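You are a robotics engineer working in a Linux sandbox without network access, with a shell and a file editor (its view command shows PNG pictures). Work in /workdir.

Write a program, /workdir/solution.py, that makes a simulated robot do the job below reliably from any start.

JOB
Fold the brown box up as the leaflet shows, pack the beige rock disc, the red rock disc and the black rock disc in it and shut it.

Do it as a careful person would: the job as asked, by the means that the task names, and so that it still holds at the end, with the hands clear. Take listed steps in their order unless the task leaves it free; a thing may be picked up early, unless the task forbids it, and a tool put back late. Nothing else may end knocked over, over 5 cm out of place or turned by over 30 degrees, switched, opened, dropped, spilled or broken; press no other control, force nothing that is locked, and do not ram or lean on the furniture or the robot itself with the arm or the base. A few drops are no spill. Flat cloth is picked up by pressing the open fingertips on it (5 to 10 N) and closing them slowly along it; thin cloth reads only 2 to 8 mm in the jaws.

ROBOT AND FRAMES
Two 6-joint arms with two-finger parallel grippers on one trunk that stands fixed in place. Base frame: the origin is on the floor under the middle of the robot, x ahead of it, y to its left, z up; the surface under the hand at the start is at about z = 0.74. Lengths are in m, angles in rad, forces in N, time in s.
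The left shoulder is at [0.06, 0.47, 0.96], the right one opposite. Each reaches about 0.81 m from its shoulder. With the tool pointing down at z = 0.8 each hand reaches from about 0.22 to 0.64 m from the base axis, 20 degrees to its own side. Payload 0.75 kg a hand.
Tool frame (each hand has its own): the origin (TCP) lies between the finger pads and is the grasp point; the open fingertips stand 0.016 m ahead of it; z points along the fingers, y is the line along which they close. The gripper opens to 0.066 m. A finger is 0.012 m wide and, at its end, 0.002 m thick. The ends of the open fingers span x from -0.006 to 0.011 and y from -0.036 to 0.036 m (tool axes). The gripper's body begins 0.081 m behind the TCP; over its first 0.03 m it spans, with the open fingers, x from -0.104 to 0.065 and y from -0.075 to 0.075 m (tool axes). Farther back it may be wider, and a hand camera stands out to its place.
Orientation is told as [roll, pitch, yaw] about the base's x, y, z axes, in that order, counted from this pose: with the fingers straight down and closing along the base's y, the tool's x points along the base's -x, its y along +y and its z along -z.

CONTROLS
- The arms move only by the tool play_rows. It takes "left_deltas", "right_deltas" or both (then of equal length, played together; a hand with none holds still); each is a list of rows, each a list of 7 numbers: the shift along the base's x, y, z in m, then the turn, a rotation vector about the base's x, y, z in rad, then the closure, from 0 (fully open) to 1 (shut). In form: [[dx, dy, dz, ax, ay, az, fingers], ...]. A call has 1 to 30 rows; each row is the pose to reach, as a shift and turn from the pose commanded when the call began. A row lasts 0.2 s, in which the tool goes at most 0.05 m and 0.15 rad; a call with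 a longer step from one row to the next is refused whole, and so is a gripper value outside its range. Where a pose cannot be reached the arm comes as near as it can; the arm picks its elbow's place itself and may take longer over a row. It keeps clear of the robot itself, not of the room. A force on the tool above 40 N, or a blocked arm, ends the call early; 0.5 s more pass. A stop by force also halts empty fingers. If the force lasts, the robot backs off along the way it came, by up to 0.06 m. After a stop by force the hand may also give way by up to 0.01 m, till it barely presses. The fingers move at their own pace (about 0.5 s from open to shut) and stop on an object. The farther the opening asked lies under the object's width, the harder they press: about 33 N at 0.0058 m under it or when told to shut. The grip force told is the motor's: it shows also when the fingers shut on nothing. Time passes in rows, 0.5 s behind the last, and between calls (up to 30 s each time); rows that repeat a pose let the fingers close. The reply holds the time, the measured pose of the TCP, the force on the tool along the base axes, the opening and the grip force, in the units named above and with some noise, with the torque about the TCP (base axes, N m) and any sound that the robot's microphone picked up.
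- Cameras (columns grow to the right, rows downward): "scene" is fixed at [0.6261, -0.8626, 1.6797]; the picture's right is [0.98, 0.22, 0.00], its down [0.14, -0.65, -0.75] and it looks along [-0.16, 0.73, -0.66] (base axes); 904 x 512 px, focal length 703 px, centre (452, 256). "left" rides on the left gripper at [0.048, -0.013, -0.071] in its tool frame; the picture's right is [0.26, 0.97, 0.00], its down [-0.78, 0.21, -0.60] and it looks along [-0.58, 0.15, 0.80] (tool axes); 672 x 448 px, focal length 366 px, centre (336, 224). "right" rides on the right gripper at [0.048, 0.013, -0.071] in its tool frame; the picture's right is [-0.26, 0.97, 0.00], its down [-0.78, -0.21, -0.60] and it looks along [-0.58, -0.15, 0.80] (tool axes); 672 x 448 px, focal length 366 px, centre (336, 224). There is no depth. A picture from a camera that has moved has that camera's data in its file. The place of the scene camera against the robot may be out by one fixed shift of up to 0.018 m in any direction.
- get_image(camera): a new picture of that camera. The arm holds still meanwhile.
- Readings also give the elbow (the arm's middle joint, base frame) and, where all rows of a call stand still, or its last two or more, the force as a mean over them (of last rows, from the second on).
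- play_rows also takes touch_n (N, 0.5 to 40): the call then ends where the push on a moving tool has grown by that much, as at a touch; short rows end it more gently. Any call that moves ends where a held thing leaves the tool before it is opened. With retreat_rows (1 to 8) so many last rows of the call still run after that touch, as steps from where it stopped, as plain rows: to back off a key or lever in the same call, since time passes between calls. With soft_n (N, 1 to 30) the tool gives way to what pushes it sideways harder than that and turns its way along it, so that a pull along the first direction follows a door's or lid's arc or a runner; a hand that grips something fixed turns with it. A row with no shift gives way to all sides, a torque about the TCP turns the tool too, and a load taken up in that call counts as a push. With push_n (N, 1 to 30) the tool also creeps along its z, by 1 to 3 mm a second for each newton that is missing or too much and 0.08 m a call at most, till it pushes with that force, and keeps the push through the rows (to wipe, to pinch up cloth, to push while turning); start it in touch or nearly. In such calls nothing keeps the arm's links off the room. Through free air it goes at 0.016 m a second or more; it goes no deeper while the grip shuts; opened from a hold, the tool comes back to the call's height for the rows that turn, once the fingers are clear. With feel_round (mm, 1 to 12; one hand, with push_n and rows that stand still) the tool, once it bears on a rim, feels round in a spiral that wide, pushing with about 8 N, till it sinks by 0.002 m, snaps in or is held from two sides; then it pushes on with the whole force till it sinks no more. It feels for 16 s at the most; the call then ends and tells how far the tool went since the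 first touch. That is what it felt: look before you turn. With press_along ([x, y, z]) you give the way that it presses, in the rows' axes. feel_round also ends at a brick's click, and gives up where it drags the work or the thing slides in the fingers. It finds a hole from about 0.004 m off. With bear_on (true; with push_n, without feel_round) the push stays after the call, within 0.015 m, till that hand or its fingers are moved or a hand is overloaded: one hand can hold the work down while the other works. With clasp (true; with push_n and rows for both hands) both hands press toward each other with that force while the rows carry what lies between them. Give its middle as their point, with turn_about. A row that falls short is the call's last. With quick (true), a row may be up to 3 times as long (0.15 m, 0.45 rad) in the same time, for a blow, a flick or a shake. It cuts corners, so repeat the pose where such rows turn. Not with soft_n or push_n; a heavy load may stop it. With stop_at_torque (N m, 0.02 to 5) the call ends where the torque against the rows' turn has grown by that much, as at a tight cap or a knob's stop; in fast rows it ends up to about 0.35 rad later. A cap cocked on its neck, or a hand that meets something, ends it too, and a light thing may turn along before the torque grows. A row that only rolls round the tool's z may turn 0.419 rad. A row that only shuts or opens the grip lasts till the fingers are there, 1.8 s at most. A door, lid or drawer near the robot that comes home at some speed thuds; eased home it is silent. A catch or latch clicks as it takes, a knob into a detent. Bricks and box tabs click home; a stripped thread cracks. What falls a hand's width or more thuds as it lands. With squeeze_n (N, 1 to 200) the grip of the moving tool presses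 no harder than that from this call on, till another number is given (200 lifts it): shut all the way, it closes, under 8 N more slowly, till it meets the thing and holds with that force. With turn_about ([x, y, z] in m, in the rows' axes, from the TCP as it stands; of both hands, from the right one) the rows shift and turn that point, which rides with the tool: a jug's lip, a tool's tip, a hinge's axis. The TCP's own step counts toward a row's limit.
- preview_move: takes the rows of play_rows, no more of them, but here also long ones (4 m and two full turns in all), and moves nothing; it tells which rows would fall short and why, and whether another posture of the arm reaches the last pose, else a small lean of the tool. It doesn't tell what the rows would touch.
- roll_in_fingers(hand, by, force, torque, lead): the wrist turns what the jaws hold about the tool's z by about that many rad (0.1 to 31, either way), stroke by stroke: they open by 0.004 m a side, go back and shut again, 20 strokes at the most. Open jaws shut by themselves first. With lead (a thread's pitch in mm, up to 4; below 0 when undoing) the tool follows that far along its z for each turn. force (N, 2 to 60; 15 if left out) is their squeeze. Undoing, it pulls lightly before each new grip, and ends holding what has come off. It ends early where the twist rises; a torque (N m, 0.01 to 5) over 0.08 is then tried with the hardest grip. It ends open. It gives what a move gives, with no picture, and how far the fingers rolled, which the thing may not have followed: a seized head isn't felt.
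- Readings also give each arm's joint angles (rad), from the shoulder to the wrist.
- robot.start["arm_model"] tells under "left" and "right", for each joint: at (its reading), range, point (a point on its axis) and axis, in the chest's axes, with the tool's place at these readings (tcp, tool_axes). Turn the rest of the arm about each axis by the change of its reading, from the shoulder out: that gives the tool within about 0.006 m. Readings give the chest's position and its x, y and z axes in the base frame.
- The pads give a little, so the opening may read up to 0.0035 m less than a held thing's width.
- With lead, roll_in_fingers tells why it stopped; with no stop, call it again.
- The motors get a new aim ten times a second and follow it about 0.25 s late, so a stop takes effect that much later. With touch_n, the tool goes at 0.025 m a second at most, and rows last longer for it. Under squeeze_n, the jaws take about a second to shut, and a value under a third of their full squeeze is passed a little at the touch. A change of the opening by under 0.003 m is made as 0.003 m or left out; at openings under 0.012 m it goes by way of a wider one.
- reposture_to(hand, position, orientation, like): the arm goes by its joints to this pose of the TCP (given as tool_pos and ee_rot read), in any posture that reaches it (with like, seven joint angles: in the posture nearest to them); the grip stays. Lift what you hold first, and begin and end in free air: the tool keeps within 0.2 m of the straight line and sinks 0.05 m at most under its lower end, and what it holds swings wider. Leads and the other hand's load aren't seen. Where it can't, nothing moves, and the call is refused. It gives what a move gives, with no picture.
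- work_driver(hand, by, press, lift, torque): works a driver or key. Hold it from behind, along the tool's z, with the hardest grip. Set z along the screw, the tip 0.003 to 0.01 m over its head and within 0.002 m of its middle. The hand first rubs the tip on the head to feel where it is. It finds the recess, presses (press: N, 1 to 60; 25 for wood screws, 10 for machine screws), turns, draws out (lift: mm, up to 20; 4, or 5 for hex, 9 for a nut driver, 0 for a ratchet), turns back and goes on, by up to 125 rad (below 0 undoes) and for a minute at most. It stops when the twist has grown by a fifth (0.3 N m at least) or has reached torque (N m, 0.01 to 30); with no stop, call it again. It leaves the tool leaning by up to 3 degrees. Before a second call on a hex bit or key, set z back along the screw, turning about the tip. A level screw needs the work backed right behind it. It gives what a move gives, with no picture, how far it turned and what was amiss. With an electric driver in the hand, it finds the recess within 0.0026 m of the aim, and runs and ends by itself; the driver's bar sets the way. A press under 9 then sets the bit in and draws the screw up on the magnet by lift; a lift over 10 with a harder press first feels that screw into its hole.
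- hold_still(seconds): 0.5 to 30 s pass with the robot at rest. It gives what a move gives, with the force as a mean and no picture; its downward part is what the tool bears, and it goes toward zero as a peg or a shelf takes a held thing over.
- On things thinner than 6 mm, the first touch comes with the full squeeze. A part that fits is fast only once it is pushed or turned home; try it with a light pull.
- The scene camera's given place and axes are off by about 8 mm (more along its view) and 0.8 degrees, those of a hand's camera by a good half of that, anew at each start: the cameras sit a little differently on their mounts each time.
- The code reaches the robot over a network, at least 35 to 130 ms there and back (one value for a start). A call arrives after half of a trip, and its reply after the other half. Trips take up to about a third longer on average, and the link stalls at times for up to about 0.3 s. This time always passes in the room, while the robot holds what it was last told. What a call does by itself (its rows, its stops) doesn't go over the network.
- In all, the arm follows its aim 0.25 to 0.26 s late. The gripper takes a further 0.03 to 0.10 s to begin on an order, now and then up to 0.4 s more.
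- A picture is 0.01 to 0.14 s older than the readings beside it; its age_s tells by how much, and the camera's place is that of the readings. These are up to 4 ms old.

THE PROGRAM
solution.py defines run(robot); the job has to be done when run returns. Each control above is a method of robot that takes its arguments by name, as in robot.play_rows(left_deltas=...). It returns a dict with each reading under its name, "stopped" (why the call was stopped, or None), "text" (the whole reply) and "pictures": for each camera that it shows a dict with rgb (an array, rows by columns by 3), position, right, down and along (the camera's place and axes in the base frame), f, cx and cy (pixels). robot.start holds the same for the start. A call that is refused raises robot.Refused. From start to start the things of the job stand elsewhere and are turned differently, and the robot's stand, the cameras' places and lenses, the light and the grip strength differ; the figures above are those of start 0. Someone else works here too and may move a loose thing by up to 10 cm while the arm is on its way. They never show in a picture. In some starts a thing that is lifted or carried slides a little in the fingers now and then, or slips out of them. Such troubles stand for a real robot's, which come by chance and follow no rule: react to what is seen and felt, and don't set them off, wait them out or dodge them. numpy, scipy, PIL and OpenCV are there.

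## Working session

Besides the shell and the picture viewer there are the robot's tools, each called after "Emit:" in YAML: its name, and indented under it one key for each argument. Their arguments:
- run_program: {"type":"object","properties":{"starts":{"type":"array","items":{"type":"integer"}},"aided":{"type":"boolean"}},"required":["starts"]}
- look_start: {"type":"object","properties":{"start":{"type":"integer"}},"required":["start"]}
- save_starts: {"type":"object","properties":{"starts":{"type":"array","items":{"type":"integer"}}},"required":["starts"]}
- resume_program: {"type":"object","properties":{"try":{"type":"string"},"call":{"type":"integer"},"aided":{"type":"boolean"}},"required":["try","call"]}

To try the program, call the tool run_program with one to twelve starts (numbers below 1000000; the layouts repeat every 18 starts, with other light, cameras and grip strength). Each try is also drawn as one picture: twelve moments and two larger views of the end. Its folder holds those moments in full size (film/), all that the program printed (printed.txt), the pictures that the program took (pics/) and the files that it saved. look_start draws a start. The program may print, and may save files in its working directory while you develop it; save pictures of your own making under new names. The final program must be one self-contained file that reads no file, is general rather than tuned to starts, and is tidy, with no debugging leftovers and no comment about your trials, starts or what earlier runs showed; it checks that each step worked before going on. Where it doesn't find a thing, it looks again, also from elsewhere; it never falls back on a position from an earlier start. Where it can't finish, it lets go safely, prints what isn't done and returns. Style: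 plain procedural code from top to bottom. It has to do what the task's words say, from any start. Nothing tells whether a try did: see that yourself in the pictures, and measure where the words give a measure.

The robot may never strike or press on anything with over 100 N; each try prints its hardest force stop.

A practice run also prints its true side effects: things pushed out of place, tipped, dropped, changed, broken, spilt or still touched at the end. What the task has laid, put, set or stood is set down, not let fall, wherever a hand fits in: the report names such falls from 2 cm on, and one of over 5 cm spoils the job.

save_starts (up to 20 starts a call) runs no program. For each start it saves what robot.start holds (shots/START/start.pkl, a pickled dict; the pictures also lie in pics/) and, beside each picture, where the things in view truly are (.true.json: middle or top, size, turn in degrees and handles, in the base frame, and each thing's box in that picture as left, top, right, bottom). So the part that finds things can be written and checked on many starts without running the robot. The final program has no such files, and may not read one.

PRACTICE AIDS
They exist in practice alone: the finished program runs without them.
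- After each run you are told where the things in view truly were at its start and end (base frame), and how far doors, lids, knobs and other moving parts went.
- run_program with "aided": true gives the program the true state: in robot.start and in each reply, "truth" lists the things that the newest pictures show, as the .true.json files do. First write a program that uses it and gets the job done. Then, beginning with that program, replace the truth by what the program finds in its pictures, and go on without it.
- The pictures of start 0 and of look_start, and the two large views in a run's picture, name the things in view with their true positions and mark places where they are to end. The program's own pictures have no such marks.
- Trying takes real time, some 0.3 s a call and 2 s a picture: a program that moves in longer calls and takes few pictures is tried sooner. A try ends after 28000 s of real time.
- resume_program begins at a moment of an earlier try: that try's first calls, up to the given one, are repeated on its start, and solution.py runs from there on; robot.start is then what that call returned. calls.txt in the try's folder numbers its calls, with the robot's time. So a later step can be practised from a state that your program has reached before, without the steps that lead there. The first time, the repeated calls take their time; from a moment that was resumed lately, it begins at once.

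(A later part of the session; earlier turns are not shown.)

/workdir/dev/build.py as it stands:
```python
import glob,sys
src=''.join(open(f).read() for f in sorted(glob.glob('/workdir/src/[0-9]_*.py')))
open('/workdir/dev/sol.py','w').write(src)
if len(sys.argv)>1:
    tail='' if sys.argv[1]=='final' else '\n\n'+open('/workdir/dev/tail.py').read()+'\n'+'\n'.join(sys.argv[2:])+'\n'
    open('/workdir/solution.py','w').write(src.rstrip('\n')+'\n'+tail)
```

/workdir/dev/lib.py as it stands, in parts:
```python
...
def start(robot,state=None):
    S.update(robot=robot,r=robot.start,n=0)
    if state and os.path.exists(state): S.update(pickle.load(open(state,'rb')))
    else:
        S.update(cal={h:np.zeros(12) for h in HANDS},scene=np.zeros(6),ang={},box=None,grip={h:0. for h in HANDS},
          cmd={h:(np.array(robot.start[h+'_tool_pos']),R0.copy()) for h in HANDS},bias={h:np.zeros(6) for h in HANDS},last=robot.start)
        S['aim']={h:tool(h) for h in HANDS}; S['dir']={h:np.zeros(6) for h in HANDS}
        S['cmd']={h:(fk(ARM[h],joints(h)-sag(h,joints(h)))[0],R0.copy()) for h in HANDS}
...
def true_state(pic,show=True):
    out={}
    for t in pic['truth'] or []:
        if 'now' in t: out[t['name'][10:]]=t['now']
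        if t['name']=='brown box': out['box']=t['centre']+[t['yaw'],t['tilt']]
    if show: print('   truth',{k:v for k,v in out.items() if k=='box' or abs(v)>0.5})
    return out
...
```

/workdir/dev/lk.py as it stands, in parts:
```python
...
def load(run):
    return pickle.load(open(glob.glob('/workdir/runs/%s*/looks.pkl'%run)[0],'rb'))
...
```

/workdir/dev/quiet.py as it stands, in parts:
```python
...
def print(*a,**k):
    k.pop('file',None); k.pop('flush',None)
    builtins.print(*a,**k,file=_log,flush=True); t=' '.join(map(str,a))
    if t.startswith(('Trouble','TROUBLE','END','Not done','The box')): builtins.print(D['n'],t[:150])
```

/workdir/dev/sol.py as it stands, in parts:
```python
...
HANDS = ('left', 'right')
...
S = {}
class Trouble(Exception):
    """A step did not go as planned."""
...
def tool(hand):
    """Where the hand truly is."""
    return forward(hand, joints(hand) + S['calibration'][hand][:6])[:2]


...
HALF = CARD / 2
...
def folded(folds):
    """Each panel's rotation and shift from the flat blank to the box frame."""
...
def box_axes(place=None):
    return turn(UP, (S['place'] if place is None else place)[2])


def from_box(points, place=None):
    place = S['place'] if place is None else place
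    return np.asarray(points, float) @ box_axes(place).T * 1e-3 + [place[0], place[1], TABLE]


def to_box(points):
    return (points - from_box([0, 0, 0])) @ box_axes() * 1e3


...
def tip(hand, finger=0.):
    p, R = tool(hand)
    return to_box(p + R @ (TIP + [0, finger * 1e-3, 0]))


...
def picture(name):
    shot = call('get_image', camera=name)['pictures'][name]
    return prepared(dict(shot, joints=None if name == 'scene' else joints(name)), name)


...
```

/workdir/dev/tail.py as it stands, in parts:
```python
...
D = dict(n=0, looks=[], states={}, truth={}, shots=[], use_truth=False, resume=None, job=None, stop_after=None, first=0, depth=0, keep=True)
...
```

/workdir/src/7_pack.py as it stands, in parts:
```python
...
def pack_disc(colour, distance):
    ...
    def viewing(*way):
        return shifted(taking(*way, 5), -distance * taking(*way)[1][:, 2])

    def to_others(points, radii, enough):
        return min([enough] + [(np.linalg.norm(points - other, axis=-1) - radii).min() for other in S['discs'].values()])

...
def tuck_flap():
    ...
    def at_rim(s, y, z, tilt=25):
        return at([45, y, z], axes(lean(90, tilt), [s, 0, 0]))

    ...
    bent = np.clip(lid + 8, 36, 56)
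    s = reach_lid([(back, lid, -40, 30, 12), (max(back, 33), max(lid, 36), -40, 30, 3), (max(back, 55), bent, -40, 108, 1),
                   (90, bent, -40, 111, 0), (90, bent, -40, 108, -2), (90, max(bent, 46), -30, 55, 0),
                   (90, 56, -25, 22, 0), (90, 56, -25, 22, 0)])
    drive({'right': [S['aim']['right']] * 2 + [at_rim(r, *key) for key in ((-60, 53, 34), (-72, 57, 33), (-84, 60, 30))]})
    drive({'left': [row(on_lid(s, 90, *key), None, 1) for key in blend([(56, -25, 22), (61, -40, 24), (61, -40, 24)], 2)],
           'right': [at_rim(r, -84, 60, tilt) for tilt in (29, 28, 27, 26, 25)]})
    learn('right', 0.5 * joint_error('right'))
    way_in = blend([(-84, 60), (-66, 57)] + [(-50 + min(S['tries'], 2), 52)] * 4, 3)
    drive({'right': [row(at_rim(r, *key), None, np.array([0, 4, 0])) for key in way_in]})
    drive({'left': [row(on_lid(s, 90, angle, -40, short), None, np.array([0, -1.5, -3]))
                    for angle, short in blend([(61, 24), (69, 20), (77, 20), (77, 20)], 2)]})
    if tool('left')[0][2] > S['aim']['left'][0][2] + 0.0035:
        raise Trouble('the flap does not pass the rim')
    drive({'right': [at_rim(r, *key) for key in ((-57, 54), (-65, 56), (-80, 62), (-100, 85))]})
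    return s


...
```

Emit:
run_program:
  starts: [426,430,434,442,446,438]
  aided: true

```text
start 426: the program ran to its end; ended at 1015 s after 486 calls; force stops 0; side effects: none; picture: runs/158_start426/film.png
truly, at the start (base frame, m): brown box middle [0.314, 0.094, 0.741], turned -55.0 degrees; rock disc middle [0.495, -0.156, 0.753], turned -60.0 degrees; brown box inside top [0.315, 0.095, 0.743], turned -55.0 degrees; rock disc middle [0.552, -0.099, 0.753], turned -45.0 degrees; rock disc middle [0.608, -0.043, 0.753], turned -30.0 degrees; disc tray middle [0.552, -0.099, 0.744], turned -45.0 degrees; brown box right front ear middle [0.313, -0.052, 0.741], turned to -0.0 degrees (shut 90.0, open 0.0); brown box right side middle [0.383, -0.002, 0.741], turned to 0.0 degrees (shut 90.0, open 0.0); brown box back wall middle [0.382, 0.142, 0.741], turned to -0.0 degrees (shut 90.0, open 0.0); brown box left back ear middle [0.313, 0.238, 0.741], turned to 0.0 degrees (shut 90.0, open 0.0); brown box left side middle [0.245, 0.19, 0.741], turned to 0.0 degrees (shut 90.0, open 0.0); brown box lid middle [0.445, 0.188, 0.741], turned to -0.0 degrees (shut 90.0, open 0.0); brown box right back ear middle [0.45, 0.046, 0.741], turned to 0.0 degrees (shut 90.0, open 0.0); brown box front wall middle [0.246, 0.046, 0.741], turned to -0.0 degrees (shut 90.0, open 0.0); brown box left lid wing middle [0.385, 0.277, 0.741], turned to 0.0 degrees (shut 90.0, open 0.0); brown box left front ear middle [0.176, 0.141, 0.741], turned to -0.0 degrees (shut 90.0, open 0.0)
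truly, at the end (base frame, m): brown box inside top [0.324, 0.099, 0.743], turned -22.0 degrees; brown box back wall middle [0.348, 0.155, 0.763], turned to 87.2 degrees (shut 90.0, open 0.0); brown box lid middle [0.326, 0.104, 0.782], turned to 95.4 degrees (shut 90.0, open 0.0); brown box left lid wing middle [0.241, 0.137, 0.766], turned to 90.2 degrees (shut 90.0, open 0.0); brown box left side middle [0.235, 0.134, 0.763], turned to 91.6 degrees (shut 90.0, open 0.0); disc box leaflet middle [0.701, 0.345, 0.873], turned -45.0 degrees; brown box right lid wing middle [0.411, 0.067, 0.766], turned to 87.5 degrees (shut 90.0, open 0.0); brown box wall top middle [0.301, 0.043, 0.784], turned to 92.4 degrees (shut 90.0, open 0.0); brown box right side middle [0.413, 0.06, 0.763], turned to 89.7 degrees (shut 90.0, open 0.0); brown box lid flap middle [0.305, 0.051, 0.762], turned to 84.1 degrees (shut 90.0, open 0.0); brown box inner wall middle [0.303, 0.047, 0.763], turned to 86.6 degrees (shut 90.0, open 0.0); brown box front wall middle [0.3, 0.04, 0.763], turned to 89.3 degrees (shut 90.0, open 0.0)
truly, parts that move: brown box right front ear turns from 90 (shut) to 0 (open) degrees: -0 at the start, -31.7 to 152.6 on the way, 89.6 at the end; brown box right side turns from 90 (shut) to 0 (open) degrees: 0 at the start, 0 to 149.4 on the way, 89.7 at the end; brown box back wall turns from 90 (shut) to 0 (open) degrees: -0 at the start, -0.4 to 90.6 on the way, 87.2 at the end; brown box left back ear turns from 90 (shut) to 0 (open) degrees: 0 at the start, -60 to 153.1 on the way, 89.4 at the end; brown box left side turns from 90 (shut) to 0 (open) degrees: 0 at the start, 0 to 156.9 on the way, 91.6 at the end; brown box lid turns from 90 (shut) to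 0 (open) degrees: -0 at the start, -0 to 95.4 on the way, 95.4 at the end; brown box right back ear turns from 90 (shut) to 0 (open) degrees: 0 at the start, -32.3 to 151.1 on the way, 89.3 at the end; brown box front wall turns from 90 (shut) to 0 (open) degrees: -0 at the start, -1.1 to 90.7 on the way, 89.3 at the end
486 The box is folded, packed and shut.
486 END calls 486 t 1014.6

start 430: the program ran to its end; ended at 1083 s after 504 calls; force stops 0; side effects: none; picture: runs/158_start430/film.png
truly, at the start (base frame, m): brown box middle [0.324, 0.105, 0.741], turned -54.0 degrees; rock disc middle [0.413, -0.121, 0.753], turned -152.0 degrees; brown box inside top [0.325, 0.106, 0.743], turned -54.0 degrees; rock disc middle [0.467, -0.179, 0.753], turned -137.0 degrees; rock disc middle [0.521, -0.238, 0.753], turned -122.0 degrees; disc tray middle [0.467, -0.179, 0.744], turned -137.0 degrees; brown box right front ear middle [0.324, -0.041, 0.741], turned to -0.0 degrees (shut 90.0, open 0.0); brown box front wall middle [0.257, 0.056, 0.741], turned to -0.0 degrees (shut 90.0, open 0.0); brown box wall top middle [0.236, 0.041, 0.741], turned to -0.0 degrees (shut 90.0, open 0.0); brown box inner wall middle [0.217, 0.027, 0.741], turned to 0.0 degrees (shut 90.0, open 0.0); brown box right side middle [0.393, 0.009, 0.741], turned to 0.0 degrees (shut 90.0, open 0.0); brown box left front ear middle [0.186, 0.15, 0.741], turned to -0.0 degrees (shut 90.0, open 0.0); brown box left side middle [0.255, 0.201, 0.741], turned to 0.0 degrees (shut 90.0, open 0.0); brown box back wall middle [0.391, 0.154, 0.741], turned to -0.0 degrees (shut 90.0, open 0.0); brown box right back ear middle [0.46, 0.058, 0.741], turned to 0.0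 degrees (shut 90.0, open 0.0); brown box left back ear middle [0.322, 0.249, 0.741], turned to 0.0 degrees (shut 90.0, open 0.0)
truly, at the end (base frame, m): brown box middle [0.317, 0.104, 0.741], turned -21.0 degrees; brown box inside top [0.318, 0.105, 0.743], turned -21.0 degrees; brown box back wall middle [0.34, 0.162, 0.763], turned to 87.2 degrees (shut 90.0, open 0.0); brown box lid middle [0.32, 0.11, 0.782], turned to 95.0 degrees (shut 90.0, open 0.0); brown box left lid wing middle [0.233, 0.142, 0.766], turned to 88.8 degrees (shut 90.0, open 0.0); brown box left side middle [0.228, 0.139, 0.763], turned to 91.0 degrees (shut 90.0, open 0.0); disc tray middle [0.467, -0.179, 0.744], turned -137.0 degrees; brown box right lid wing middle [0.405, 0.075, 0.766], turned to 89.7 degrees (shut 90.0, open 0.0); brown box wall top middle [0.296, 0.049, 0.784], turned to 90.8 degrees (shut 90.0, open 0.0); brown box left front ear middle [0.232, 0.074, 0.763], turned to 89.6 degrees (shut 90.0, open 0.0); brown box right side middle [0.407, 0.069, 0.763], turned to 89.7 degrees (shut 90.0, open 0.0); brown box lid flap middle [0.299, 0.057, 0.763], turned to 84.5 degrees (shut 90.0, open 0.0); brown box inner wall middle [0.298, 0.053, 0.763], turned to 88.2 degrees (shut 90.0, open 0.0); brown box front wall middle [0.295, 0.046, 0.763], turned to 89.3 degrees (shut 90.0, open 0.0)
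truly, parts that move: brown box right front ear turns from 90 (shut) to 0 (open) degrees: -0 at the start, -57.8 to 145.6 on the way, 89.5 at the end; brown box front wall turns from 90 (shut) to 0 (open) degrees: -0 at the start, -5.6 to 91.1 on the way, 89.3 at the end; brown box wall top turns from 90 (shut) to 0 (open) degrees: -0 at the start, -1.7 to 98.3 on the way, 90.8 at the end; brown box inner wall turns from 90 (shut) to 0 (open) degrees: 0 at the start, -1.1 to 109.5 on the way, 88.2 at the end; brown box right side turns from 90 (shut) to 0 (open) degrees: 0 at the start, 0 to 157 on the way, 89.7 at the end; brown box left front ear turns from 90 (shut) to 0 (open) degrees: -0 at the start, -59.4 to 147.3 on the way, 89.6 at the end; brown box left side turns from 90 (shut) to 0 (open) degrees: 0 at the start, 0 to 156.8 on the way, 91 at the end; brown box back wall turns from 90 (shut) to 0 (open) degrees: -0 at the start, -0.3 to 90.6 on the way, 87.2 at the end
462 Trouble while shutting the box: the flap does not pass the rim
504 The box is folded, packed and shut.
504 END calls 504 t 1082.6

start 434: the program ran to its end; ended at 1074 s after 504 calls; force stops 0; side effects: none; picture: runs/158_start434/film.png
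truly, at the start (base frame, m): brown box middle [0.322, 0.18, 0.741], turned -48.0 degrees; rock disc middle [0.471, -0.029, 0.753], turned -138.0 degrees; brown box inside top [0.323, 0.181, 0.743], turned -48.0 degrees; rock disc middle [0.539, -0.072, 0.753], turned -123.0 degrees; rock disc middle [0.606, -0.115, 0.753], turned -108.0 degrees; brown box back wall middle [0.383, 0.235, 0.741], turned to -0.0 degrees (shut 90.0, open 0.0); brown box lid middle [0.441, 0.288, 0.741], turned to -0.0 degrees (shut 90.0, open 0.0); brown box left back ear middle [0.304, 0.323, 0.741], turned to 0.0 degrees (shut 90.0, open 0.0); brown box left lid wing middle [0.371, 0.37, 0.741], turned to 0.0 degrees (shut 90.0, open 0.0); brown box right back ear middle [0.462, 0.147, 0.741], turned to 0.0 degrees (shut 90.0, open 0.0); brown box right lid wing middle [0.515, 0.209, 0.741], turned to 0.0 degrees (shut 90.0, open 0.0); brown box left side middle [0.242, 0.268, 0.741], turned to 0.0 degrees (shut 90.0, open 0.0); brown box lid flap middle [0.496, 0.337, 0.741], turned to 0.0 degrees (shut 90.0, open 0.0); brown box right side middle [0.401, 0.092, 0.741], turned to 0.0 degrees (shut 90.0, open 0.0); brown box front wall middle [0.26, 0.124, 0.741], turned to -0.0 degrees (shut 90.0, open 0.0); brown box right front ear middle [0.337, 0.035, 0.741], turned to -0.0 degrees (shut 90.0, open 0.0)
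truly, at the end (base frame, m): brown box inside top [0.326, 0.095, 0.743], turned -19.0 degrees; brown box back wall middle [0.346, 0.153, 0.763], turned to 87.2 degrees (shut 90.0, open 0.0); brown box lid middle [0.328, 0.1, 0.783], turned to 94.7 degrees (shut 90.0, open 0.0); brown box left lid wing middle [0.24, 0.127, 0.767], turned to 88.7 degrees (shut 90.0, open 0.0); brown box left side middle [0.235, 0.124, 0.763], turned to 91.5 degrees (shut 90.0, open 0.0); brown box right lid wing middle [0.415, 0.069, 0.767], turned to 89.8 degrees (shut 90.0, open 0.0); brown box wall top middle [0.307, 0.038, 0.784], turned to 94.2 degrees (shut 90.0, open 0.0); brown box right side middle [0.418, 0.062, 0.763], turned to 89.8 degrees (shut 90.0, open 0.0); brown box lid flap middle [0.31, 0.046, 0.764], turned to 84.8 degrees (shut 90.0, open 0.0); disc box leaflet middle [0.706, 0.441, 0.873], turned -49.0 degrees; brown box inner wall middle [0.309, 0.041, 0.763], turned to 84.8 degrees (shut 90.0, open 0.0); brown box front wall middle [0.306, 0.035, 0.763], turned to 89.3 degrees (shut 90.0, open 0.0)
truly, parts that move: brown box back wall turns from 90 (shut) to 0 (open) degrees: -0 at the start, -0.2 to 90.6 on the way, 87.2 at the end; brown box lid turns from 90 (shut) to 0 (open) degrees: -0 at the start, -0 to 94.7 on the way, 94.7 at the end; brown box left back ear turns from 90 (shut) to 0 (open) degrees: 0 at the start, -49.2 to 153.3 on the way, 89.5 at the end; brown box left lid wing turns from 90 (shut) to 0 (open) degrees: 0 at the start, -1.3 to 128.8 on the way, 88.7 at the end; brown box right back ear turns from 90 (shut) to 0 (open) degrees: 0 at the start, -58.8 to 156 on the way, 89.3 at the end; brown box right lid wing turns from 90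 (shut) to 0 (open) degrees: 0 at the start, -0.4 to 118.5 on the way, 89.8 at the end; brown box left side turns from 90 (shut) to 0 (open) degrees: 0 at the start, 0 to 153.6 on the way, 91.5 at the end; brown box lid flap turns from 90 (shut) to 0 (open) degrees: 0 at the start, -16.5 to 112.7 on the way, 84.8 at the end
462 Trouble while shutting the box: the flap does not pass the rim
504 The box is folded, packed and shut.
504 END calls 504 t 1073.6

start 442: the program ran to its end; ended at 894 s after 433 calls; force stops 0; side effects: none; picture: runs/158_start442/film.png
truly, at the start (base frame, m): brown box middle [0.32, 0.101, 0.741], turned -53.0 degrees; rock disc middle [0.485, -0.111, 0.753], turned -156.0 degrees; brown box inside top [0.321, 0.102, 0.743], turned -53.0 degrees; rock disc middle [0.535, -0.174, 0.753], turned -141.0 degrees; rock disc middle [0.585, -0.236, 0.753], turned -126.0 degrees; brown box front wall middle [0.253, 0.051, 0.741], turned to -0.0 degrees (shut 90.0, open 0.0); brown box wall top middle [0.233, 0.036, 0.741], turned to -0.0 degrees (shut 90.0, open 0.0); brown box inner wall middle [0.214, 0.022, 0.741], turned to 0.0 degrees (shut 90.0, open 0.0); brown box left front ear middle [0.18, 0.145, 0.741], turned to -0.0 degrees (shut 90.0, open 0.0); brown box right front ear middle [0.322, -0.044, 0.741], turned to -0.0 degrees (shut 90.0, open 0.0); brown box left side middle [0.249, 0.196, 0.741], turned to 0.0 degrees (shut 90.0, open 0.0); brown box right side middle [0.391, 0.007, 0.741], turned to 0.0 degrees (shut 90.0, open 0.0); brown box back wall middle [0.386, 0.151, 0.741], turned to -0.0 degrees (shut 90.0, open 0.0); disc tray middle [0.535, -0.174, 0.744], turned -141.0 degrees;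 brown box left back ear middle [0.315, 0.245, 0.741], turned to 0.0 degrees (shut 90.0, open 0.0); brown box right back ear middle [0.456, 0.057, 0.741], turned to 0.0 degrees (shut 90.0, open 0.0)
truly, at the end (base frame, m): brown box inside top [0.314, 0.095, 0.743], turned -24.0 degrees; brown box back wall middle [0.339, 0.151, 0.763], turned to 87.1 degrees (shut 90.0, open 0.0); brown box left lid wing middle [0.231, 0.135, 0.768], turned to 88.8 degrees (shut 90.0, open 0.0); brown box lid middle [0.317, 0.1, 0.783], turned to 93.9 degrees (shut 90.0, open 0.0); brown box left side middle [0.226, 0.132, 0.763], turned to 90.7 degrees (shut 90.0, open 0.0); disc tray middle [0.535, -0.174, 0.744], turned -141.0 degrees; brown box right lid wing middle [0.4, 0.06, 0.768], turned to 89.6 degrees (shut 90.0, open 0.0); brown box wall top middle [0.29, 0.04, 0.785], turned to 89.2 degrees (shut 90.0, open 0.0); brown box left front ear middle [0.227, 0.068, 0.763], turned to 89.6 degrees (shut 90.0, open 0.0); brown box lid flap middle [0.293, 0.047, 0.765], turned to 85.6 degrees (shut 90.0, open 0.0); brown box right side middle [0.402, 0.054, 0.763], turned to 89.7 degrees (shut 90.0, open 0.0); brown box inner wall middle [0.292, 0.043, 0.764], turned to 89.8 degrees (shut 90.0, open 0.0)
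truly, parts that move: brown box front wall turns from 90 (shut) to 0 (open) degrees: -0 at the start, -2.3 to 91 on the way, 89.3 at the end; brown box wall top turns from 90 (shut) to 0 (open) degrees: -0 at the start, -0.2 to 98.8 on the way, 89.2 at the end; brown box inner wall turns from 90 (shut) to 0 (open) degrees: 0 at the start, 0 to 109.5 on the way, 89.8 at the end; brown box left front ear turns from 90 (shut) to 0 (open) degrees: -0 at the start, -51.4 to 148 on the way, 89.6 at the end; brown box right front ear turns from 90 (shut) to 0 (open) degrees: -0 at the start, -60.9 to 141.6 on the way, 89.5 at the end; brown box left side turns from 90 (shut) to 0 (open) degrees: 0 at the start, 0 to 154.5 on the way, 90.7 at the end; brown box right side turns from 90 (shut) to 0 (open) degrees: 0 at the start, 0 to 158 on the way, 89.7 at the end; brown box back wall turns from 90 (shut) to 0 (open) degrees: -0 at the start, -0.4 to 90.6 on the way, 87.1 at the end
433 The box is folded, packed and shut.
433 END calls 433 t 894.2

start 446: the program ran to its end; ended at 978 s after 489 calls; force stops 0; side effects: none; picture: runs/158_start446/film.png
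truly, at the start (base frame, m): brown box middle [0.313, 0.075, 0.741], turned -62.0 degrees; rock disc middle [0.487, -0.065, 0.753], turned -168.0 degrees; brown box inside top [0.314, 0.076, 0.743], turned -62.0 degrees; rock disc middle [0.524, -0.136, 0.753], turned -153.0 degrees; rock disc middle [0.56, -0.207, 0.753], turned -138.0 degrees; brown box back wall middle [0.386, 0.114, 0.741], turned to -0.0 degrees (shut 90.0, open 0.0); brown box left back ear middle [0.33, 0.218, 0.741], turned to 0.0 degrees (shut 90.0, open 0.0); brown box lid middle [0.455, 0.151, 0.741], turned to -0.0 degrees (shut 90.0, open 0.0); brown box left lid wing middle [0.407, 0.248, 0.741], turned to 0.0 degrees (shut 90.0, open 0.0); brown box left side middle [0.257, 0.179, 0.741], turned to 0.0 degrees (shut 90.0, open 0.0); brown box lid flap middle [0.52, 0.186, 0.741], turned to 0.0 degrees (shut 90.0, open 0.0); brown box right lid wing middle [0.508, 0.058, 0.741], turned to 0.0 degrees (shut 90.0, open 0.0); brown box right back ear middle [0.441, 0.01, 0.741], turned to 0.0 degrees (shut 90.0, open 0.0); brown box front wall middle [0.24, 0.036, 0.741], turned to -0.0 degrees (shut 90.0, open 0.0); brown box right side middle [0.369, -0.029, 0.741], turned to 0.0 degrees (shut 90.0, open 0.0); brown box left front ear middle [0.182, 0.139, 0.741], turned to -0.0 degrees (shut 90.0, open 0.0)
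truly, at the end (base frame, m): brown box middle [0.318, 0.091, 0.741], turned -23.0 degrees; brown box inside top [0.319, 0.092, 0.743], turned -23.0 degrees; brown box back wall middle [0.343, 0.148, 0.763], turned to 87.1 degrees (shut 90.0, open 0.0); brown box left lid wing middle [0.235, 0.132, 0.767], turned to 88.7 degrees (shut 90.0, open 0.0); brown box lid middle [0.321, 0.097, 0.783], turned to 94.3 degrees (shut 90.0, open 0.0); brown box left side middle [0.23, 0.129, 0.763], turned to 90.7 degrees (shut 90.0, open 0.0); disc box leaflet middle [0.656, 0.424, 0.873], turned -52.0 degrees; brown box right lid wing middle [0.404, 0.059, 0.767], turned to 90.2 degrees (shut 90.0, open 0.0); brown box wall top middle [0.295, 0.037, 0.784], turned to 92.6 degrees (shut 90.0, open 0.0); brown box left front ear middle [0.231, 0.064, 0.763], turned to 89.6 degrees (shut 90.0, open 0.0); brown box lid flap middle [0.298, 0.044, 0.764], turned to 85.1 degrees (shut 90.0, open 0.0); disc tray middle [0.526, -0.138, 0.744], turned -153.0 degrees; brown box right side middle [0.407, 0.052, 0.763], turned to 89.7 degrees (shut 90.0, open 0.0); brown box inner wall middle [0.296, 0.04, 0.763], turned to 86.4 degrees (shut 90.0, open 0.0)
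truly, parts that move: brown box back wall turns from 90 (shut) to 0 (open) degrees: -0 at the start, -0.3 to 90.6 on the way, 87.1 at the end; brown box left back ear turns from 90 (shut) to 0 (open) degrees: 0 at the start, -37 to 151.2 on the way, 89.4 at the end; brown box lid turns from 90 (shut) to 0 (open) degrees: -0 at the start, -0 to 94.3 on the way, 94.3 at the end; brown box left lid wing turns from 90 (shut) to 0 (open) degrees: 0 at the start, -1 to 130.8 on the way, 88.7 at the end; brown box left side turns from 90 (shut) to 0 (open) degrees: 0 at the start, 0 to 150.4 on the way, 90.7 at the end; brown box lid flap turns from 90 (shut) to 0 (open) degrees: 0 at the start, -12.6 to 110.2 on the way, 85.1 at the end; brown box right lid wing turns from 90 (shut) to 0 (open) degrees: 0 at the start, -0.1 to 117.6 on the way, 90.2 at the end; brown box right back ear turns from 90 (shut) to 0 (open) degrees: 0 at the start, -36.3 to 154.8 on the way, 89.3 at the end
489 The box is folded, packed and shut.
489 END calls 489 t 977.7

start 438: the program ran to its end; ended at 1030 s after 485 calls; force stops 0; side effects: none; picture: runs/158_start438/film.png
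truly, at the start (base frame, m): brown box middle [0.382, 0.221, 0.741], turned -46.0 degrees; rock disc middle [0.558, 0.023, 0.753], turned -174.0 degrees; brown box inside top [0.383, 0.222, 0.743], turned -46.0 degrees; rock disc middle [0.587, -0.052, 0.753], turned -159.0 degrees; rock disc middle [0.616, -0.126, 0.753], turned -144.0 degrees; brown box left side middle [0.3, 0.306, 0.741], turned to 0.0 degrees (shut 90.0, open 0.0); brown box front wall middle [0.322, 0.163, 0.741], turned to -0.0 degrees (shut 90.0, open 0.0); brown box left front ear middle [0.238, 0.246, 0.741], turned to -0.0 degrees (shut 90.0, open 0.0); brown box wall top middle [0.304, 0.146, 0.741], turned to -0.0 degrees (shut 90.0, open 0.0); brown box left back ear middle [0.36, 0.363, 0.741], turned to 0.0 degrees (shut 90.0, open 0.0); brown box back wall middle [0.442, 0.278, 0.741], turned to -0.0 degrees (shut 90.0, open 0.0); brown box inner wall middle [0.286, 0.129, 0.741], turned to 0.0 degrees (shut 90.0, open 0.0); brown box right side middle [0.464, 0.135, 0.741], turned to 0.0 degrees (shut 90.0, open 0.0); brown box left lid wing middle [0.425, 0.412, 0.741], turned to 0.0 degrees (shut 90.0, open 0.0); brown box lid middle [0.498, 0.332, 0.741], turned to -0.0 degrees (shut 90.0, open 0.0); brown box right front ear middle [0.402, 0.076, 0.741], turned to -0.0 degrees (shut 90.0, open 0.0)
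truly, at the end (base frame, m): brown box inside top [0.295, 0.133, 0.743], turned -28.0 degrees; brown box back wall middle [0.324, 0.187, 0.763], turned to 87.2 degrees (shut 90.0, open 0.0); brown box lid middle [0.298, 0.138, 0.782], turned to 95.0 degrees (shut 90.0, open 0.0); brown box left lid wing middle [0.215, 0.179, 0.766], turned to 90.1 degrees (shut 90.0, open 0.0); brown box left side middle [0.21, 0.176, 0.763], turned to 91.7 degrees (shut 90.0, open 0.0); brown box wall top middle [0.267, 0.08, 0.785], turned to 90.6 degrees (shut 90.0, open 0.0); brown box right lid wing middle [0.379, 0.093, 0.766], turned to 89.1 degrees (shut 90.0, open 0.0); brown box lid flap middle [0.271, 0.087, 0.763], turned to 84.5 degrees (shut 90.0, open 0.0); brown box right side middle [0.38, 0.087, 0.763], turned to 89.8 degrees (shut 90.0, open 0.0); brown box inner wall middle [0.269, 0.083, 0.763], turned to 88.5 degrees (shut 90.0, open 0.0); brown box front wall middle [0.266, 0.077, 0.763], turned to 89.3 degrees (shut 90.0, open 0.0)
truly, parts that move: brown box left side turns from 90 (shut) to 0 (open) degrees: 0 at the start, 0 to 158.4 on the way, 91.7 at the end; brown box front wall turns from 90 (shut) to 0 (open) degrees: -0 at the start, -2.8 to 90.7 on the way, 89.3 at the end; brown box left front ear turns from 90 (shut) to 0 (open) degrees: -0 at the start, -64.9 to 151.2 on the way, 89.6 at the end; brown box wall top turns from 90 (shut) to 0 (open) degrees: -0 at the start, -0.2 to 99 on the way, 90.6 at the end; brown box left back ear turns from 90 (shut) to 0 (open) degrees: 0 at the start, -65.4 to 151.9 on the way, 89.4 at the end; brown box back wall turns from 90 (shut) to 0 (open) degrees: -0 at the start, -1.1 to 90.6 on the way,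 87.2 at the end; brown box inner wall turns from 90 (shut) to 0 (open) degrees: 0 at the start, 0 to 109.6 on the way, 88.5 at the end; brown box right side turns from 90 (shut) to 0 (open) degrees: 0 at the start, 0 to 154.6 on the way, 89.8 at the end
443 Trouble while shutting the box: the flap does not pass the rim
485 The box is folded, packed and shut.
485 END calls 485 t 1030.4
```

```bash
cd /workdir; for s in 430 434 438 442; do echo == $s; sed -n '/ shut()/,$p' runs/158_start$s/log.txt | cut -c1-200; done
```

```text
== 430
443 t=931 shut()
   449 press [18.6, 22.6, None] slid [-5.8 -4.3  0.1] edge [214.5 111.5] r [ 50.6 -51.4  47.3] [ 1.  7. 13.]
   454 reach_lid [90.6, 52.8, 62.0] slid [-5.5 -4.9  0.3] edge [-61.6  98.4] l [-17.4  -3.4  98.1] [-4.  2.  0.]
   456 tuck_flap [90.6, 52.8, 62.0] slid [-6.2 -5.7  0.5] edge [-61.6  98.4] r [ 48.8 -78.2  60.1] [-1.  6. -3.]
   458 tuck_flap [90.6, 61.3, 62.0] slid [-6.2 -5.7  0.5] edge [-68.3  79.7] l [-17.6  -7.6  86. ] [-0. -1.  4.] r [ 48.7 -78.3  61. ] [-0. -5.  1.]
   460 tuck_flap [88.0, 63.7, 102.7] slid [-5.1 -4.7  1. ] edge [-47.3  65.3] r [ 49.3 -46.4  49. ] [  0. -10.  -2.]
   462 tuck_flap [90.5, 74.6, 112.1] slid [-3.5 -4.8  2.3] edge [-45.3  39.2] l [-18.3 -15.7  70.1] [-8. 11. 17.]
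Trouble while shutting the box: the flap does not pass the rim
462 t=970 withdraw()
469 t=986 overlook('left', [0.339, 0.14, 0.74], np.float64(0.3174441992436902))
    472 look moved [5.5 3.5 3.3] err [ 7.3  0.4 -0.3] lid 42, back 49, right back ear 89(+3) cpu 14.4 [0.96, 0.98, 0.98, 0.8, 0.87]
472 t=989 shut()
   479 press [48.8, 42.0, 62.5] slid [-6.4 -3.4  0.2] edge [ 58.1 163.8] r [ 52.3 -53.4  46.8] [ 0. -1. 15.]
   484 reach_lid [86.0, 59.6, 62.4] slid [-6.4 -3.4  0.2] edge [-60.   93.4] l [-17.3  -5.3  96.6] [-1.  1. -3.]
   486 tuck_flap [85.8, 59.8, 62.4] slid [-6.5 -3.2  0.4] edge [-59.9  93.3] r [ 52.6 -80.1  59.5] [ 1.  7. -4.]
   488 tuck_flap [84.6, 69.6, 62.4] slid [-6.5 -3.2  0.4] edge [-64.9  74.1] l [-17.5  -8.7  85. ] [ 2. -0.  3.] r [ 52.6 -81.8  60.4] [-1. -6.  1.]
   490 tuck_flap [83.6, 70.7, 97.4] slid [-5.4 -1.7  1. ] edge [-47.8  61. ] r [ 50.3 -47.2  51.2] [ -0. -11.  -2.]
   492 tuck_flap [86.3, 85.8, 90.9] slid [-6.1  2.8  2.6] edge [-53.4  25.9] l [-22.2 -28.8  62.6] [-5.  3.  3.]
   494 tuck_flap [86.3, 85.8, 90.9] slid [-6.1  2.8  2.6] edge [-53.4  25.9] r [  46.2 -103.7   85.4] [ 1.  5. -4.]
   496 shut [88.7, 94.7, 85.1] slid [-6.1  2.8  2.6] edge [-52.8   3.3] l [-20.6 -30.3  44.5] [-5.  4.  9.]
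500 t=1066 overlook('left', [0.322, 0.099, 0.74], np.float64(0.2571622292937703))
    503 look moved [2.4 5.9 2.7] err [6.8 1.  0.2] lid 95, left back ear 89(-5), back 87, flap 84(-40) cpu 11.1 [0.98, 0.72, 0.98, 0.92, 0.98]
The box is folded, packed and shut.
END calls 504 t 1082.6
== 434
444 t=927 shut()
   449 press [18.3, 24.5, None] slid [ 2.  -0.7  0.2] edge [211.8 114.3] r [ 41.8 -53.6  48.7] [ 1.  3. 15.]
   454 reach_lid [90.6, 52.7, 61.4] slid [ 2.  -0.7  0.2] edge [-61.7  99. ] l [-24.1  -4.5  96.9] [-6.  4.  2.]
   456 tuck_flap [90.6, 52.9, 59.9] slid [ 2.  -1.4  0.6] edge [-62.2  99.4] r [ 40.5 -83.1  60.3] [ 0.  7. -4.]
   458 tuck_flap [90.6, 60.8, 59.9] slid [ 2.  -1.8  0.8] edge [-68.6  81.9] l [-25.5  -9.8  86. ] [ 0. -1.  2.] r [ 40.4 -83.8  59.7] [ 0. -5.  1.]
   460 tuck_flap [87.6, 63.5, 99.6] slid [ 3.2 -0.6  1.5] edge [-48.5  67.1] r [ 40.1 -51.6  48.9] [ -0. -13.  -3.]
   462 tuck_flap [88.4, 76.1, 112.7] slid [ 5.5 -2.7  2.4] edge [-43.4  40.4] l [-25.  -15.7  69.8] [-9. 13. 18.]
Trouble while shutting the box: the flap does not pass the rim
462 t=965 withdraw()
469 t=981 overlook('left', [0.338, 0.141, 0.74], np.float64(0.3190676963229733))
    472 look moved [ 3.4 -4.4  2. ] err [-1.5  1.4 -0.5] lid 42, left back ear 89(+3), back 49, right back ear 89(+5) cpu 12.2 [0.82, 0.98, 0.98, 0.69, 0.71]
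472 t=984 shut()
   479 press [49.0, 42.4, 62.5] slid [ 2.  -0.8  0.4] edge [ 56.7 163.5] r [ 42.5 -54.7  49.1] [ 0. -0. 14.]
   484 reach_lid [86.6, 59.1, 62.3] slid [ 2.  -0.8  0.4] edge [-60.6  93.2] l [-26.   -6.9  96.6] [-1.  1. -2.]
   486 tuck_flap [86.3, 59.4, 60.8] slid [ 2.  -1.   0.4] edge [-60.8  94. ] r [ 40.7 -81.4  62. ] [ 0.  6. -4.]
   488 tuck_flap [84.6, 68.9, 60.8] slid [ 2.  -1.   0.4] edge [-65.1  76.5] l [-27.4 -11.6  85.6] [ 1. -0.  2.] r [ 42.3 -84.   60.7] [-0. -6.  1.]
   490 tuck_flap [83.4, 70.1, 97.5] slid [3.2 0.8 1.6] edge [-47.4  62.6] r [ 41.6 -51.   51.4] [ -1. -11.  -2.]
   492 tuck_flap [86.2, 84.9, 91.2] slid [2.7 6.2 3.6] edge [-53.5  27.9] l [-30.3 -31.   64.3] [-3.  3.  3.]
   494 tuck_flap [86.2, 85.0, 91.1] slid [2.7 6.2 3.6] edge [-53.5  27.7] r [  35.  -109.1   85.5] [ 1.  5. -2.]
   496 shut [89.1, 94.2, 85.6] slid [4.  5.2 4.1] edge [-52.9   3.5] l [-31.3 -32.3  43.5] [-3.  2.  6.]
500 t=1059 overlook('left', [0.32, 0.09, 0.74], np.float64(0.2571622292937703))
    503 look moved [4.1 4.6 3.7] err [-1.6  1.4 -0.3] lid 95(-3), back 87, flap 85(-37) cpu 9.1 [0.98, 0.67, 0.98, 0.97, 0.98]
The box is folded, packed and shut.
END calls 504 t 1073.6
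== 438
424 t=886 shut()
   430 press [18.2, 24.8, 61.0] slid [-6.1 -5.4  0.4] edge [178.3 125.9] r [ 51.2 -49.7  48. ] [-1.  6. 13.]
   435 reach_lid [90.6, 53.5, 61.0] slid [-6.  -7.   0.7] edge [-62.5  97.5] l [-19.5  -0.4  95.9] [-0.  1. -3.]
   437 tuck_flap [90.5, 53.5, 59.4] slid [-5.9 -7.2  0.6] edge [-62.7  98.6] r [ 49.5 -76.6  60.5] [-2.  6. -4.]
   439 tuck_flap [90.5, 61.1, 59.4] slid [-5.9 -7.9  1. ] edge [-68.8  81.7] l [-18.4  -5.6  86.4] [ 1. -1.  4.] r [ 49.6 -77.   60.8] [ 1. -6.  1.]
   441 tuck_flap [86.4, 64.9, 101.1] slid [-5.5 -7.7  1.1] edge [-46.8  66.3] r [ 52.6 -44.1  47.7] [  3. -13.  -3.]
   443 tuck_flap [87.2, 78.2, 111.5] slid [-3.7 -8.3  2.1] edge [-43.2  38.6] l [-18.3 -10.   69.1] [-6. 10. 21.]
Trouble while shutting the box: the flap does not pass the rim
443 t=925 withdraw()
450 t=941 overlook('left', [0.33, 0.175, 0.74], np.float64(0.319600107451444))
    453 look moved [ 1.4 -5.4  1.1] err [ 8.3  1.  -0.5] lid 45, back 49 cpu 10.3 [0.97, 0.97, 0.98, 0.65, 0.76]
453 t=944 shut()
   460 press [49.0, 45.1, 62.4] slid [-6.7 -5.6  0.6] edge [ 50.6 161.9] r [ 50.8 -49.5  47.8] [ 0.  2. 14.]
   465 reach_lid [85.0, 61.1, 62.3] slid [-6.4 -6.4  0.6] edge [-59.7  92.3] l [-17.2  -2.2  96.4] [ 0.  1. -2.]
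   467 tuck_flap [84.7, 61.2, 62.2] slid [-6.4 -6.4  0.6] edge [-59.4  92.7] r [ 51.6 -75.7  60.2] [-1.  5. -4.]
   469 tuck_flap [83.5, 70.0, 62.2] slid [-6.4 -6.4  0.6] edge [-63.8  75.7] l [-18.   -5.6  85.7] [-0.  1.  2.] r [ 50.1 -77.3  60.4] [ 1. -5.  1.]
   471 tuck_flap [83.4, 69.9, 98.9] slid [-5.6 -4.7  1.4] edge [-46.5  62.7] r [ 52.8 -45.1  49.6] [  1. -11.  -1.]
   473 tuck_flap [86.3, 86.1, 90.8] slid [-9.6  0.8  4.8] edge [-53.4  25.3] l [-20.6 -27.2  62.5] [-2.  2.  3.]
   475 tuck_flap [86.4, 86.2, 90.7] slid [-9.6  0.8  4.8] edge [-53.5  24.9] r [  48.4 -100.4   86.5] [-0.  6. -3.]
   477 shut [89.1, 94.3, 85.6] slid [-9.4  1.   4.8] edge [-52.8   3.3] l [-20.6 -28.2  44.4] [-8.  3. 14.]
481 t=1017 overlook('left', [0.302, 0.126, 0.74], np.float64(0.2571622292937703))
    484 look moved [0.7 6.6 4.4] err [ 8.1  0.7 -0.4] lid 95(-4), flap 84(+7), back 87 cpu 7.7
The box is folded, packed and shut.
END calls 485 t 1030.4
== 442
403 t=822 shut()
   408 press [18.3, 23.3, 61.2] slid [1.2 3.  0.4] edge [180.9 124. ] r [ 44.  -59.   47.6] [ 0.  1. 16.]
   413 reach_lid [90.6, 53.2, 61.2] slid [0.9 2.7 0.6] edge [-62.2  98. ] l [-23.8  -9.4  97.3] [-5.  3.  2.]
   415 tuck_flap [90.6, 53.4, 59.8] slid [0.7 2.6 0.7] edge [-62.7  98.4] r [ 41.6 -85.7  61.6] [-1.  4. -3.]
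   417 tuck_flap [90.6, 61.0, 59.8] slid [1.2 1.1 0.7] edge [-68.7  81.5] l [-24.3 -14.5  87.2] [ 0. -1.  3.] r [ 43.1 -85.3  60.3] [-1. -6.  1.]
   419 tuck_flap [86.8, 64.6, 99.6] slid [2.2 2.2 1.2] edge [-48.   66.5] r [ 41.4 -54.7  48.6] [ -2. -11.  -2.]
   421 tuck_flap [90.5, 76.5, 110.0] slid [3.8 4.  2.6] edge [-46.4  35.6] l [-25.4 -24.4  68.1] [-6.  9. 12.]
   423 tuck_flap [90.1, 80.1, 96.3] slid [ 0.8 -0.7  1.6] edge [-53.6  29.4] r [ 39.8 -97.7  87.1] [ 0.  6. -3.]
   425 shut [90.6, 92.8, 87.4] slid [ 0.8 -0.7  1.6] edge [-52.9   3.3] l [-26.3 -26.9  45.2] [-7.  5. 12.]
429 t=878 overlook('left', [0.313, 0.095, 0.74], np.float64(0.2571622292937703))
    432 look moved [-1.4 -3.6  1.4] err [-2.4 -2.  -0.3] lid 94, left back ear 89(-6), back 87, flap 86, right back ear 89(-6) cpu 10.2 [0.98, 0.64, 0.98, 0.98, 0.98]
The box is folded, packed and shut.
END calls 433 t 894.2
```

```bash
cd /workdir; python3 - <<'E'
p='src/7_pack.py'
s=open(p).read()
old=s[s.index("    if tool('left')[0][2] > S['aim']['left'][0][2] + 0.0035"):s.index("    return s\n\n\ndef shut")]
new="""    drive({'right': [at_rim(r, y, 52) for y in (-52, -54, -56, -56)]})
    if tool('left')[0][2] > S['aim']['left'][0][2] + 0.0035:
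        raise Trouble('the flap does not pass the rim')
    drive({'right': [at_rim(r, *key) for key in ((-59, 54), (-66, 56), (-80, 62), (-100, 85))]})
"""
s=s.replace(old,new)
s=s.replace("[(-50 + min(S['tries'], 2), 52)] * 4","[(-51 + 1.5 * min(S['tries'], 2), 52)] * 4")
open(p,'w').write(s)
E
cat > dev/x11.py <<'E'
_drive=drive
def state(who):
    D['truth']={}; picture('scene'); pl,f=true_state(); F=D.setdefault('F',{}); F.update(f); keep=S['place']
    if pl is None:
        b=D['truth'].get('brown box'); pl=D['pl'] if b is None else np.r_[b['centre'][:2],D['pl'][2]]
    D['pl']=pl; pl=pl+D.setdefault('off',(keep-pl)*[1,1,0])
    slid=np.r_[to_box(from_box([0,0,0],pl))[:2],np.degrees(pl[2]-keep[2])]; S['place']=pl
    R,t=folded(F)['flap']; e=(R@[0,252.5,-HALF]+t)[1:]
    print('  ',D['n'],who,[F.get(k) for k in ('back','lid','flap')],'slid',slid,'edge',e,*[x for h in HANDS for x in (h[0],tip(h)[1:],(np.array(S['reading'][h+'_ft_force'])@box_axes()).round()[1:])],'dz %.1f'%((tool('left')[0][2]-S['aim']['left'][0][2])*1e3))
    S['place']=keep
def drive(paths,squeeze=None):
    st=[f.name for f in traceback.extract_stack()]; who=st[-2]
    _drive(paths,squeeze)
    if who=='tuck_flap':
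        D['k']=D.get('k',0)+1
        if D['k']>2: state(who)
    elif 'tuck_flap' in st and who=='press': D['k']=0; state(who)
D['first']=7
E
cat > dev/x11a.py <<'E'
_b0=begin
def begin(robot):
    t=robot.start['t']
    for f,n in CASES:
        if abs(pickle.load(open('/workdir/runs/%s/states.pkl'%f,'rb'))[n]['reading']['t']-t)<16 and np.allclose(pickle.load(open('/workdir/runs/%s/states.pkl'%f,'rb'))[n]['reading']['right_tool_pos'],robot.start['right_tool_pos'],atol=0.003): D['resume']=(f,n)
    _b0(robot)
E
python3 dev/build.py dev "$(cat dev/x11.py)" "D['resume']=('158_start438',424)"
```

```text
(no output)
```

Emit:
resume_program:
  try: "158_start438"
  call: 424
  aided: true

```text
start 438: the program ran to its end; ended at 956 s after 29 calls; force stops 0; side effects: none; picture: runs/159_start438/film.png
truly, at the start (base frame, m): brown box middle [0.382, 0.221, 0.741], turned -46.0 degrees; rock disc middle [0.558, 0.023, 0.753], turned -174.0 degrees; brown box inside top [0.383, 0.222, 0.743], turned -46.0 degrees; rock disc middle [0.587, -0.052, 0.753], turned -159.0 degrees; rock disc middle [0.616, -0.126, 0.753], turned -144.0 degrees; brown box left side middle [0.3, 0.306, 0.741], turned to 0.0 degrees (shut 90.0, open 0.0); brown box front wall middle [0.322, 0.163, 0.741], turned to -0.0 degrees (shut 90.0, open 0.0); brown box left front ear middle [0.238, 0.246, 0.741], turned to -0.0 degrees (shut 90.0, open 0.0); brown box wall top middle [0.304, 0.146, 0.741], turned to -0.0 degrees (shut 90.0, open 0.0); brown box left back ear middle [0.36, 0.363, 0.741], turned to 0.0 degrees (shut 90.0, open 0.0); brown box back wall middle [0.442, 0.278, 0.741], turned to -0.0 degrees (shut 90.0, open 0.0); brown box inner wall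 middle [0.286, 0.129, 0.741], turned to 0.0 degrees (shut 90.0, open 0.0); brown box right side middle [0.464, 0.135, 0.741], turned to 0.0 degrees (shut 90.0, open 0.0); brown box left lid wing middle [0.425, 0.412, 0.741], turned to 0.0 degrees (shut 90.0, open 0.0); brown box lid middle [0.498, 0.332, 0.741], turned to -0.0 degrees (shut 90.0, open 0.0); brown box right front ear middle [0.402, 0.076, 0.741], turned to -0.0 degrees (shut 90.0, open 0.0)
truly, at the end (base frame, m): brown box inside top [0.296, 0.135, 0.743], turned -31.0 degrees; brown box back wall middle [0.327, 0.187, 0.763], turned to 87.2 degrees (shut 90.0, open 0.0); brown box left lid wing middle [0.219, 0.185, 0.766], turned to 90.4 degrees (shut 90.0, open 0.0); brown box lid middle [0.298, 0.139, 0.782], turned to 95.1 degrees (shut 90.0, open 0.0); brown box left side middle [0.213, 0.183, 0.763], turned to 91.7 degrees (shut 90.0, open 0.0); brown box wall top middle [0.265, 0.083, 0.785], turned to 90.6 degrees (shut 90.0, open 0.0); brown box right lid wing middle [0.376, 0.09, 0.766], turned to 89.8 degrees (shut 90.0, open 0.0); brown box lid flap middle [0.269, 0.09, 0.763], turned to 84.4 degrees (shut 90.0, open 0.0); brown box inner wall middle [0.266, 0.086, 0.763], turned to 88.5 degrees (shut 90.0, open 0.0); brown box right side middle [0.377, 0.083, 0.763], turned to 89.8 degrees (shut 90.0, open 0.0); brown box front wall middle [0.263, 0.08, 0.763], turned to 89.3 degrees (shut 90.0, open 0.0)
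truly, parts that move: brown box left side turns from 90 (shut) to 0 (open) degrees: 0 at the start, 0 to 158.4 on the way, 91.7 at the end; brown box front wall turns from 90 (shut) to 0 (open) degrees: -0 at the start, -2.8 to 90.7 on the way, 89.3 at the end; brown box left front ear turns from 90 (shut) to 0 (open) degrees: -0 at the start, -64.9 to 151.2 on the way, 89.6 at the end; brown box wall top turns from 90 (shut) to 0 (open) degrees: -0 at the start, -0.2 to 99 on the way, 90.6 at the end; brown box left back ear turns from 90 (shut) to 0 (open) degrees: 0 at the start, -65.4 to 151.9 on the way, 90.4 at the end; brown box back wall turns from 90 (shut) to 0 (open) degrees: -0 at the start, -0.3 to 90.6 on the way, 87.2 at the end; brown box inner wall turns from 90 (shut) to 0 (open) degrees: 0 at the start, 0 to 109.6 on the way, 88.5 at the end; brown box right side turns from 90 (shut) to 0 (open) degrees: 0 at the start, 0 to 154.6 on the way, 89.8 at the end
    426 look moved [-0.  0. -0.] err [ 7.8  1.  -0.7] top 91, front 89, right 89, left 92, right back ear 87(-3), flap 61, left back ear 90, back 18(-3), left wing 91, right wing 90, lid 25(+3) cpu 0.5
426 t=886 shut()
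   430 press [17.8, 24.8, 61.0] slid [0.  0.  0.7] edge [179.2 125. ] l [221.8 298.8] [0. 0.] r [-58.6  45.8] [-3. 16.] dz 4.9
   438 tuck_flap [86.8, 65.6, 96.7] slid [0.7 0.9 1.1] edge [-50.   65.2] l [-10.2  86.6] [3. 5.] r [-53.3  50.1] [-11.  -2.] dz 0.2
   440 tuck_flap [87.0, 84.8, 91.9] slid [0.1 3.6 2.4] edge [-53.5  26.5] l [-28.9  63.6] [1. 4.] r [-55.6  49.6] [-6.  1.] dz -1.5
   442 tuck_flap [86.5, 85.4, 91.2] slid [0.1 3.6 2.4] edge [-53.5  26.3] l [-28.8  62.9] [2. 4.] r [-59.5  50.4] [ 9. -2.] dz -2.2
   444 tuck_flap [86.6, 85.5, 91.2] slid [0.1 3.6 2.4] edge [-53.5  25.9] l [-29.7  63. ] [2. 2.] r [-102.8   84.8] [ 5. -3.] dz -2.1
449 t=944 overlook('left', [0.301, 0.131, 0.74], np.float64(0.2571622292937703))
    452 look moved [2.4 2.7 2.1] err [ 8.3  0.9 -0.3] lid 95(-5), flap 84(-17), back 87, right back ear 89(-5), inner 88 cpu 6.4
The box is folded, packed and shut.
END calls 453 t 956.3
```

```bash
cd /workdir; sed -i "s/\[(-51 + 1.5 \* min(S\['tries'\], 2), 52)\]/[(-49.5 + min(S['tries'], 2), 52)]/" src/7_pack.py; grep -n "way_in =" src/7_pack.py; python3 dev/build.py dev "$(cat dev/x11.py)" "D['resume']=('158_start438',424)"
```

```text
135:    way_in = blend([(-84, 60), (-66, 57)] + [(-49.5 + min(S['tries'], 2), 52)] * 4, 3)
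```

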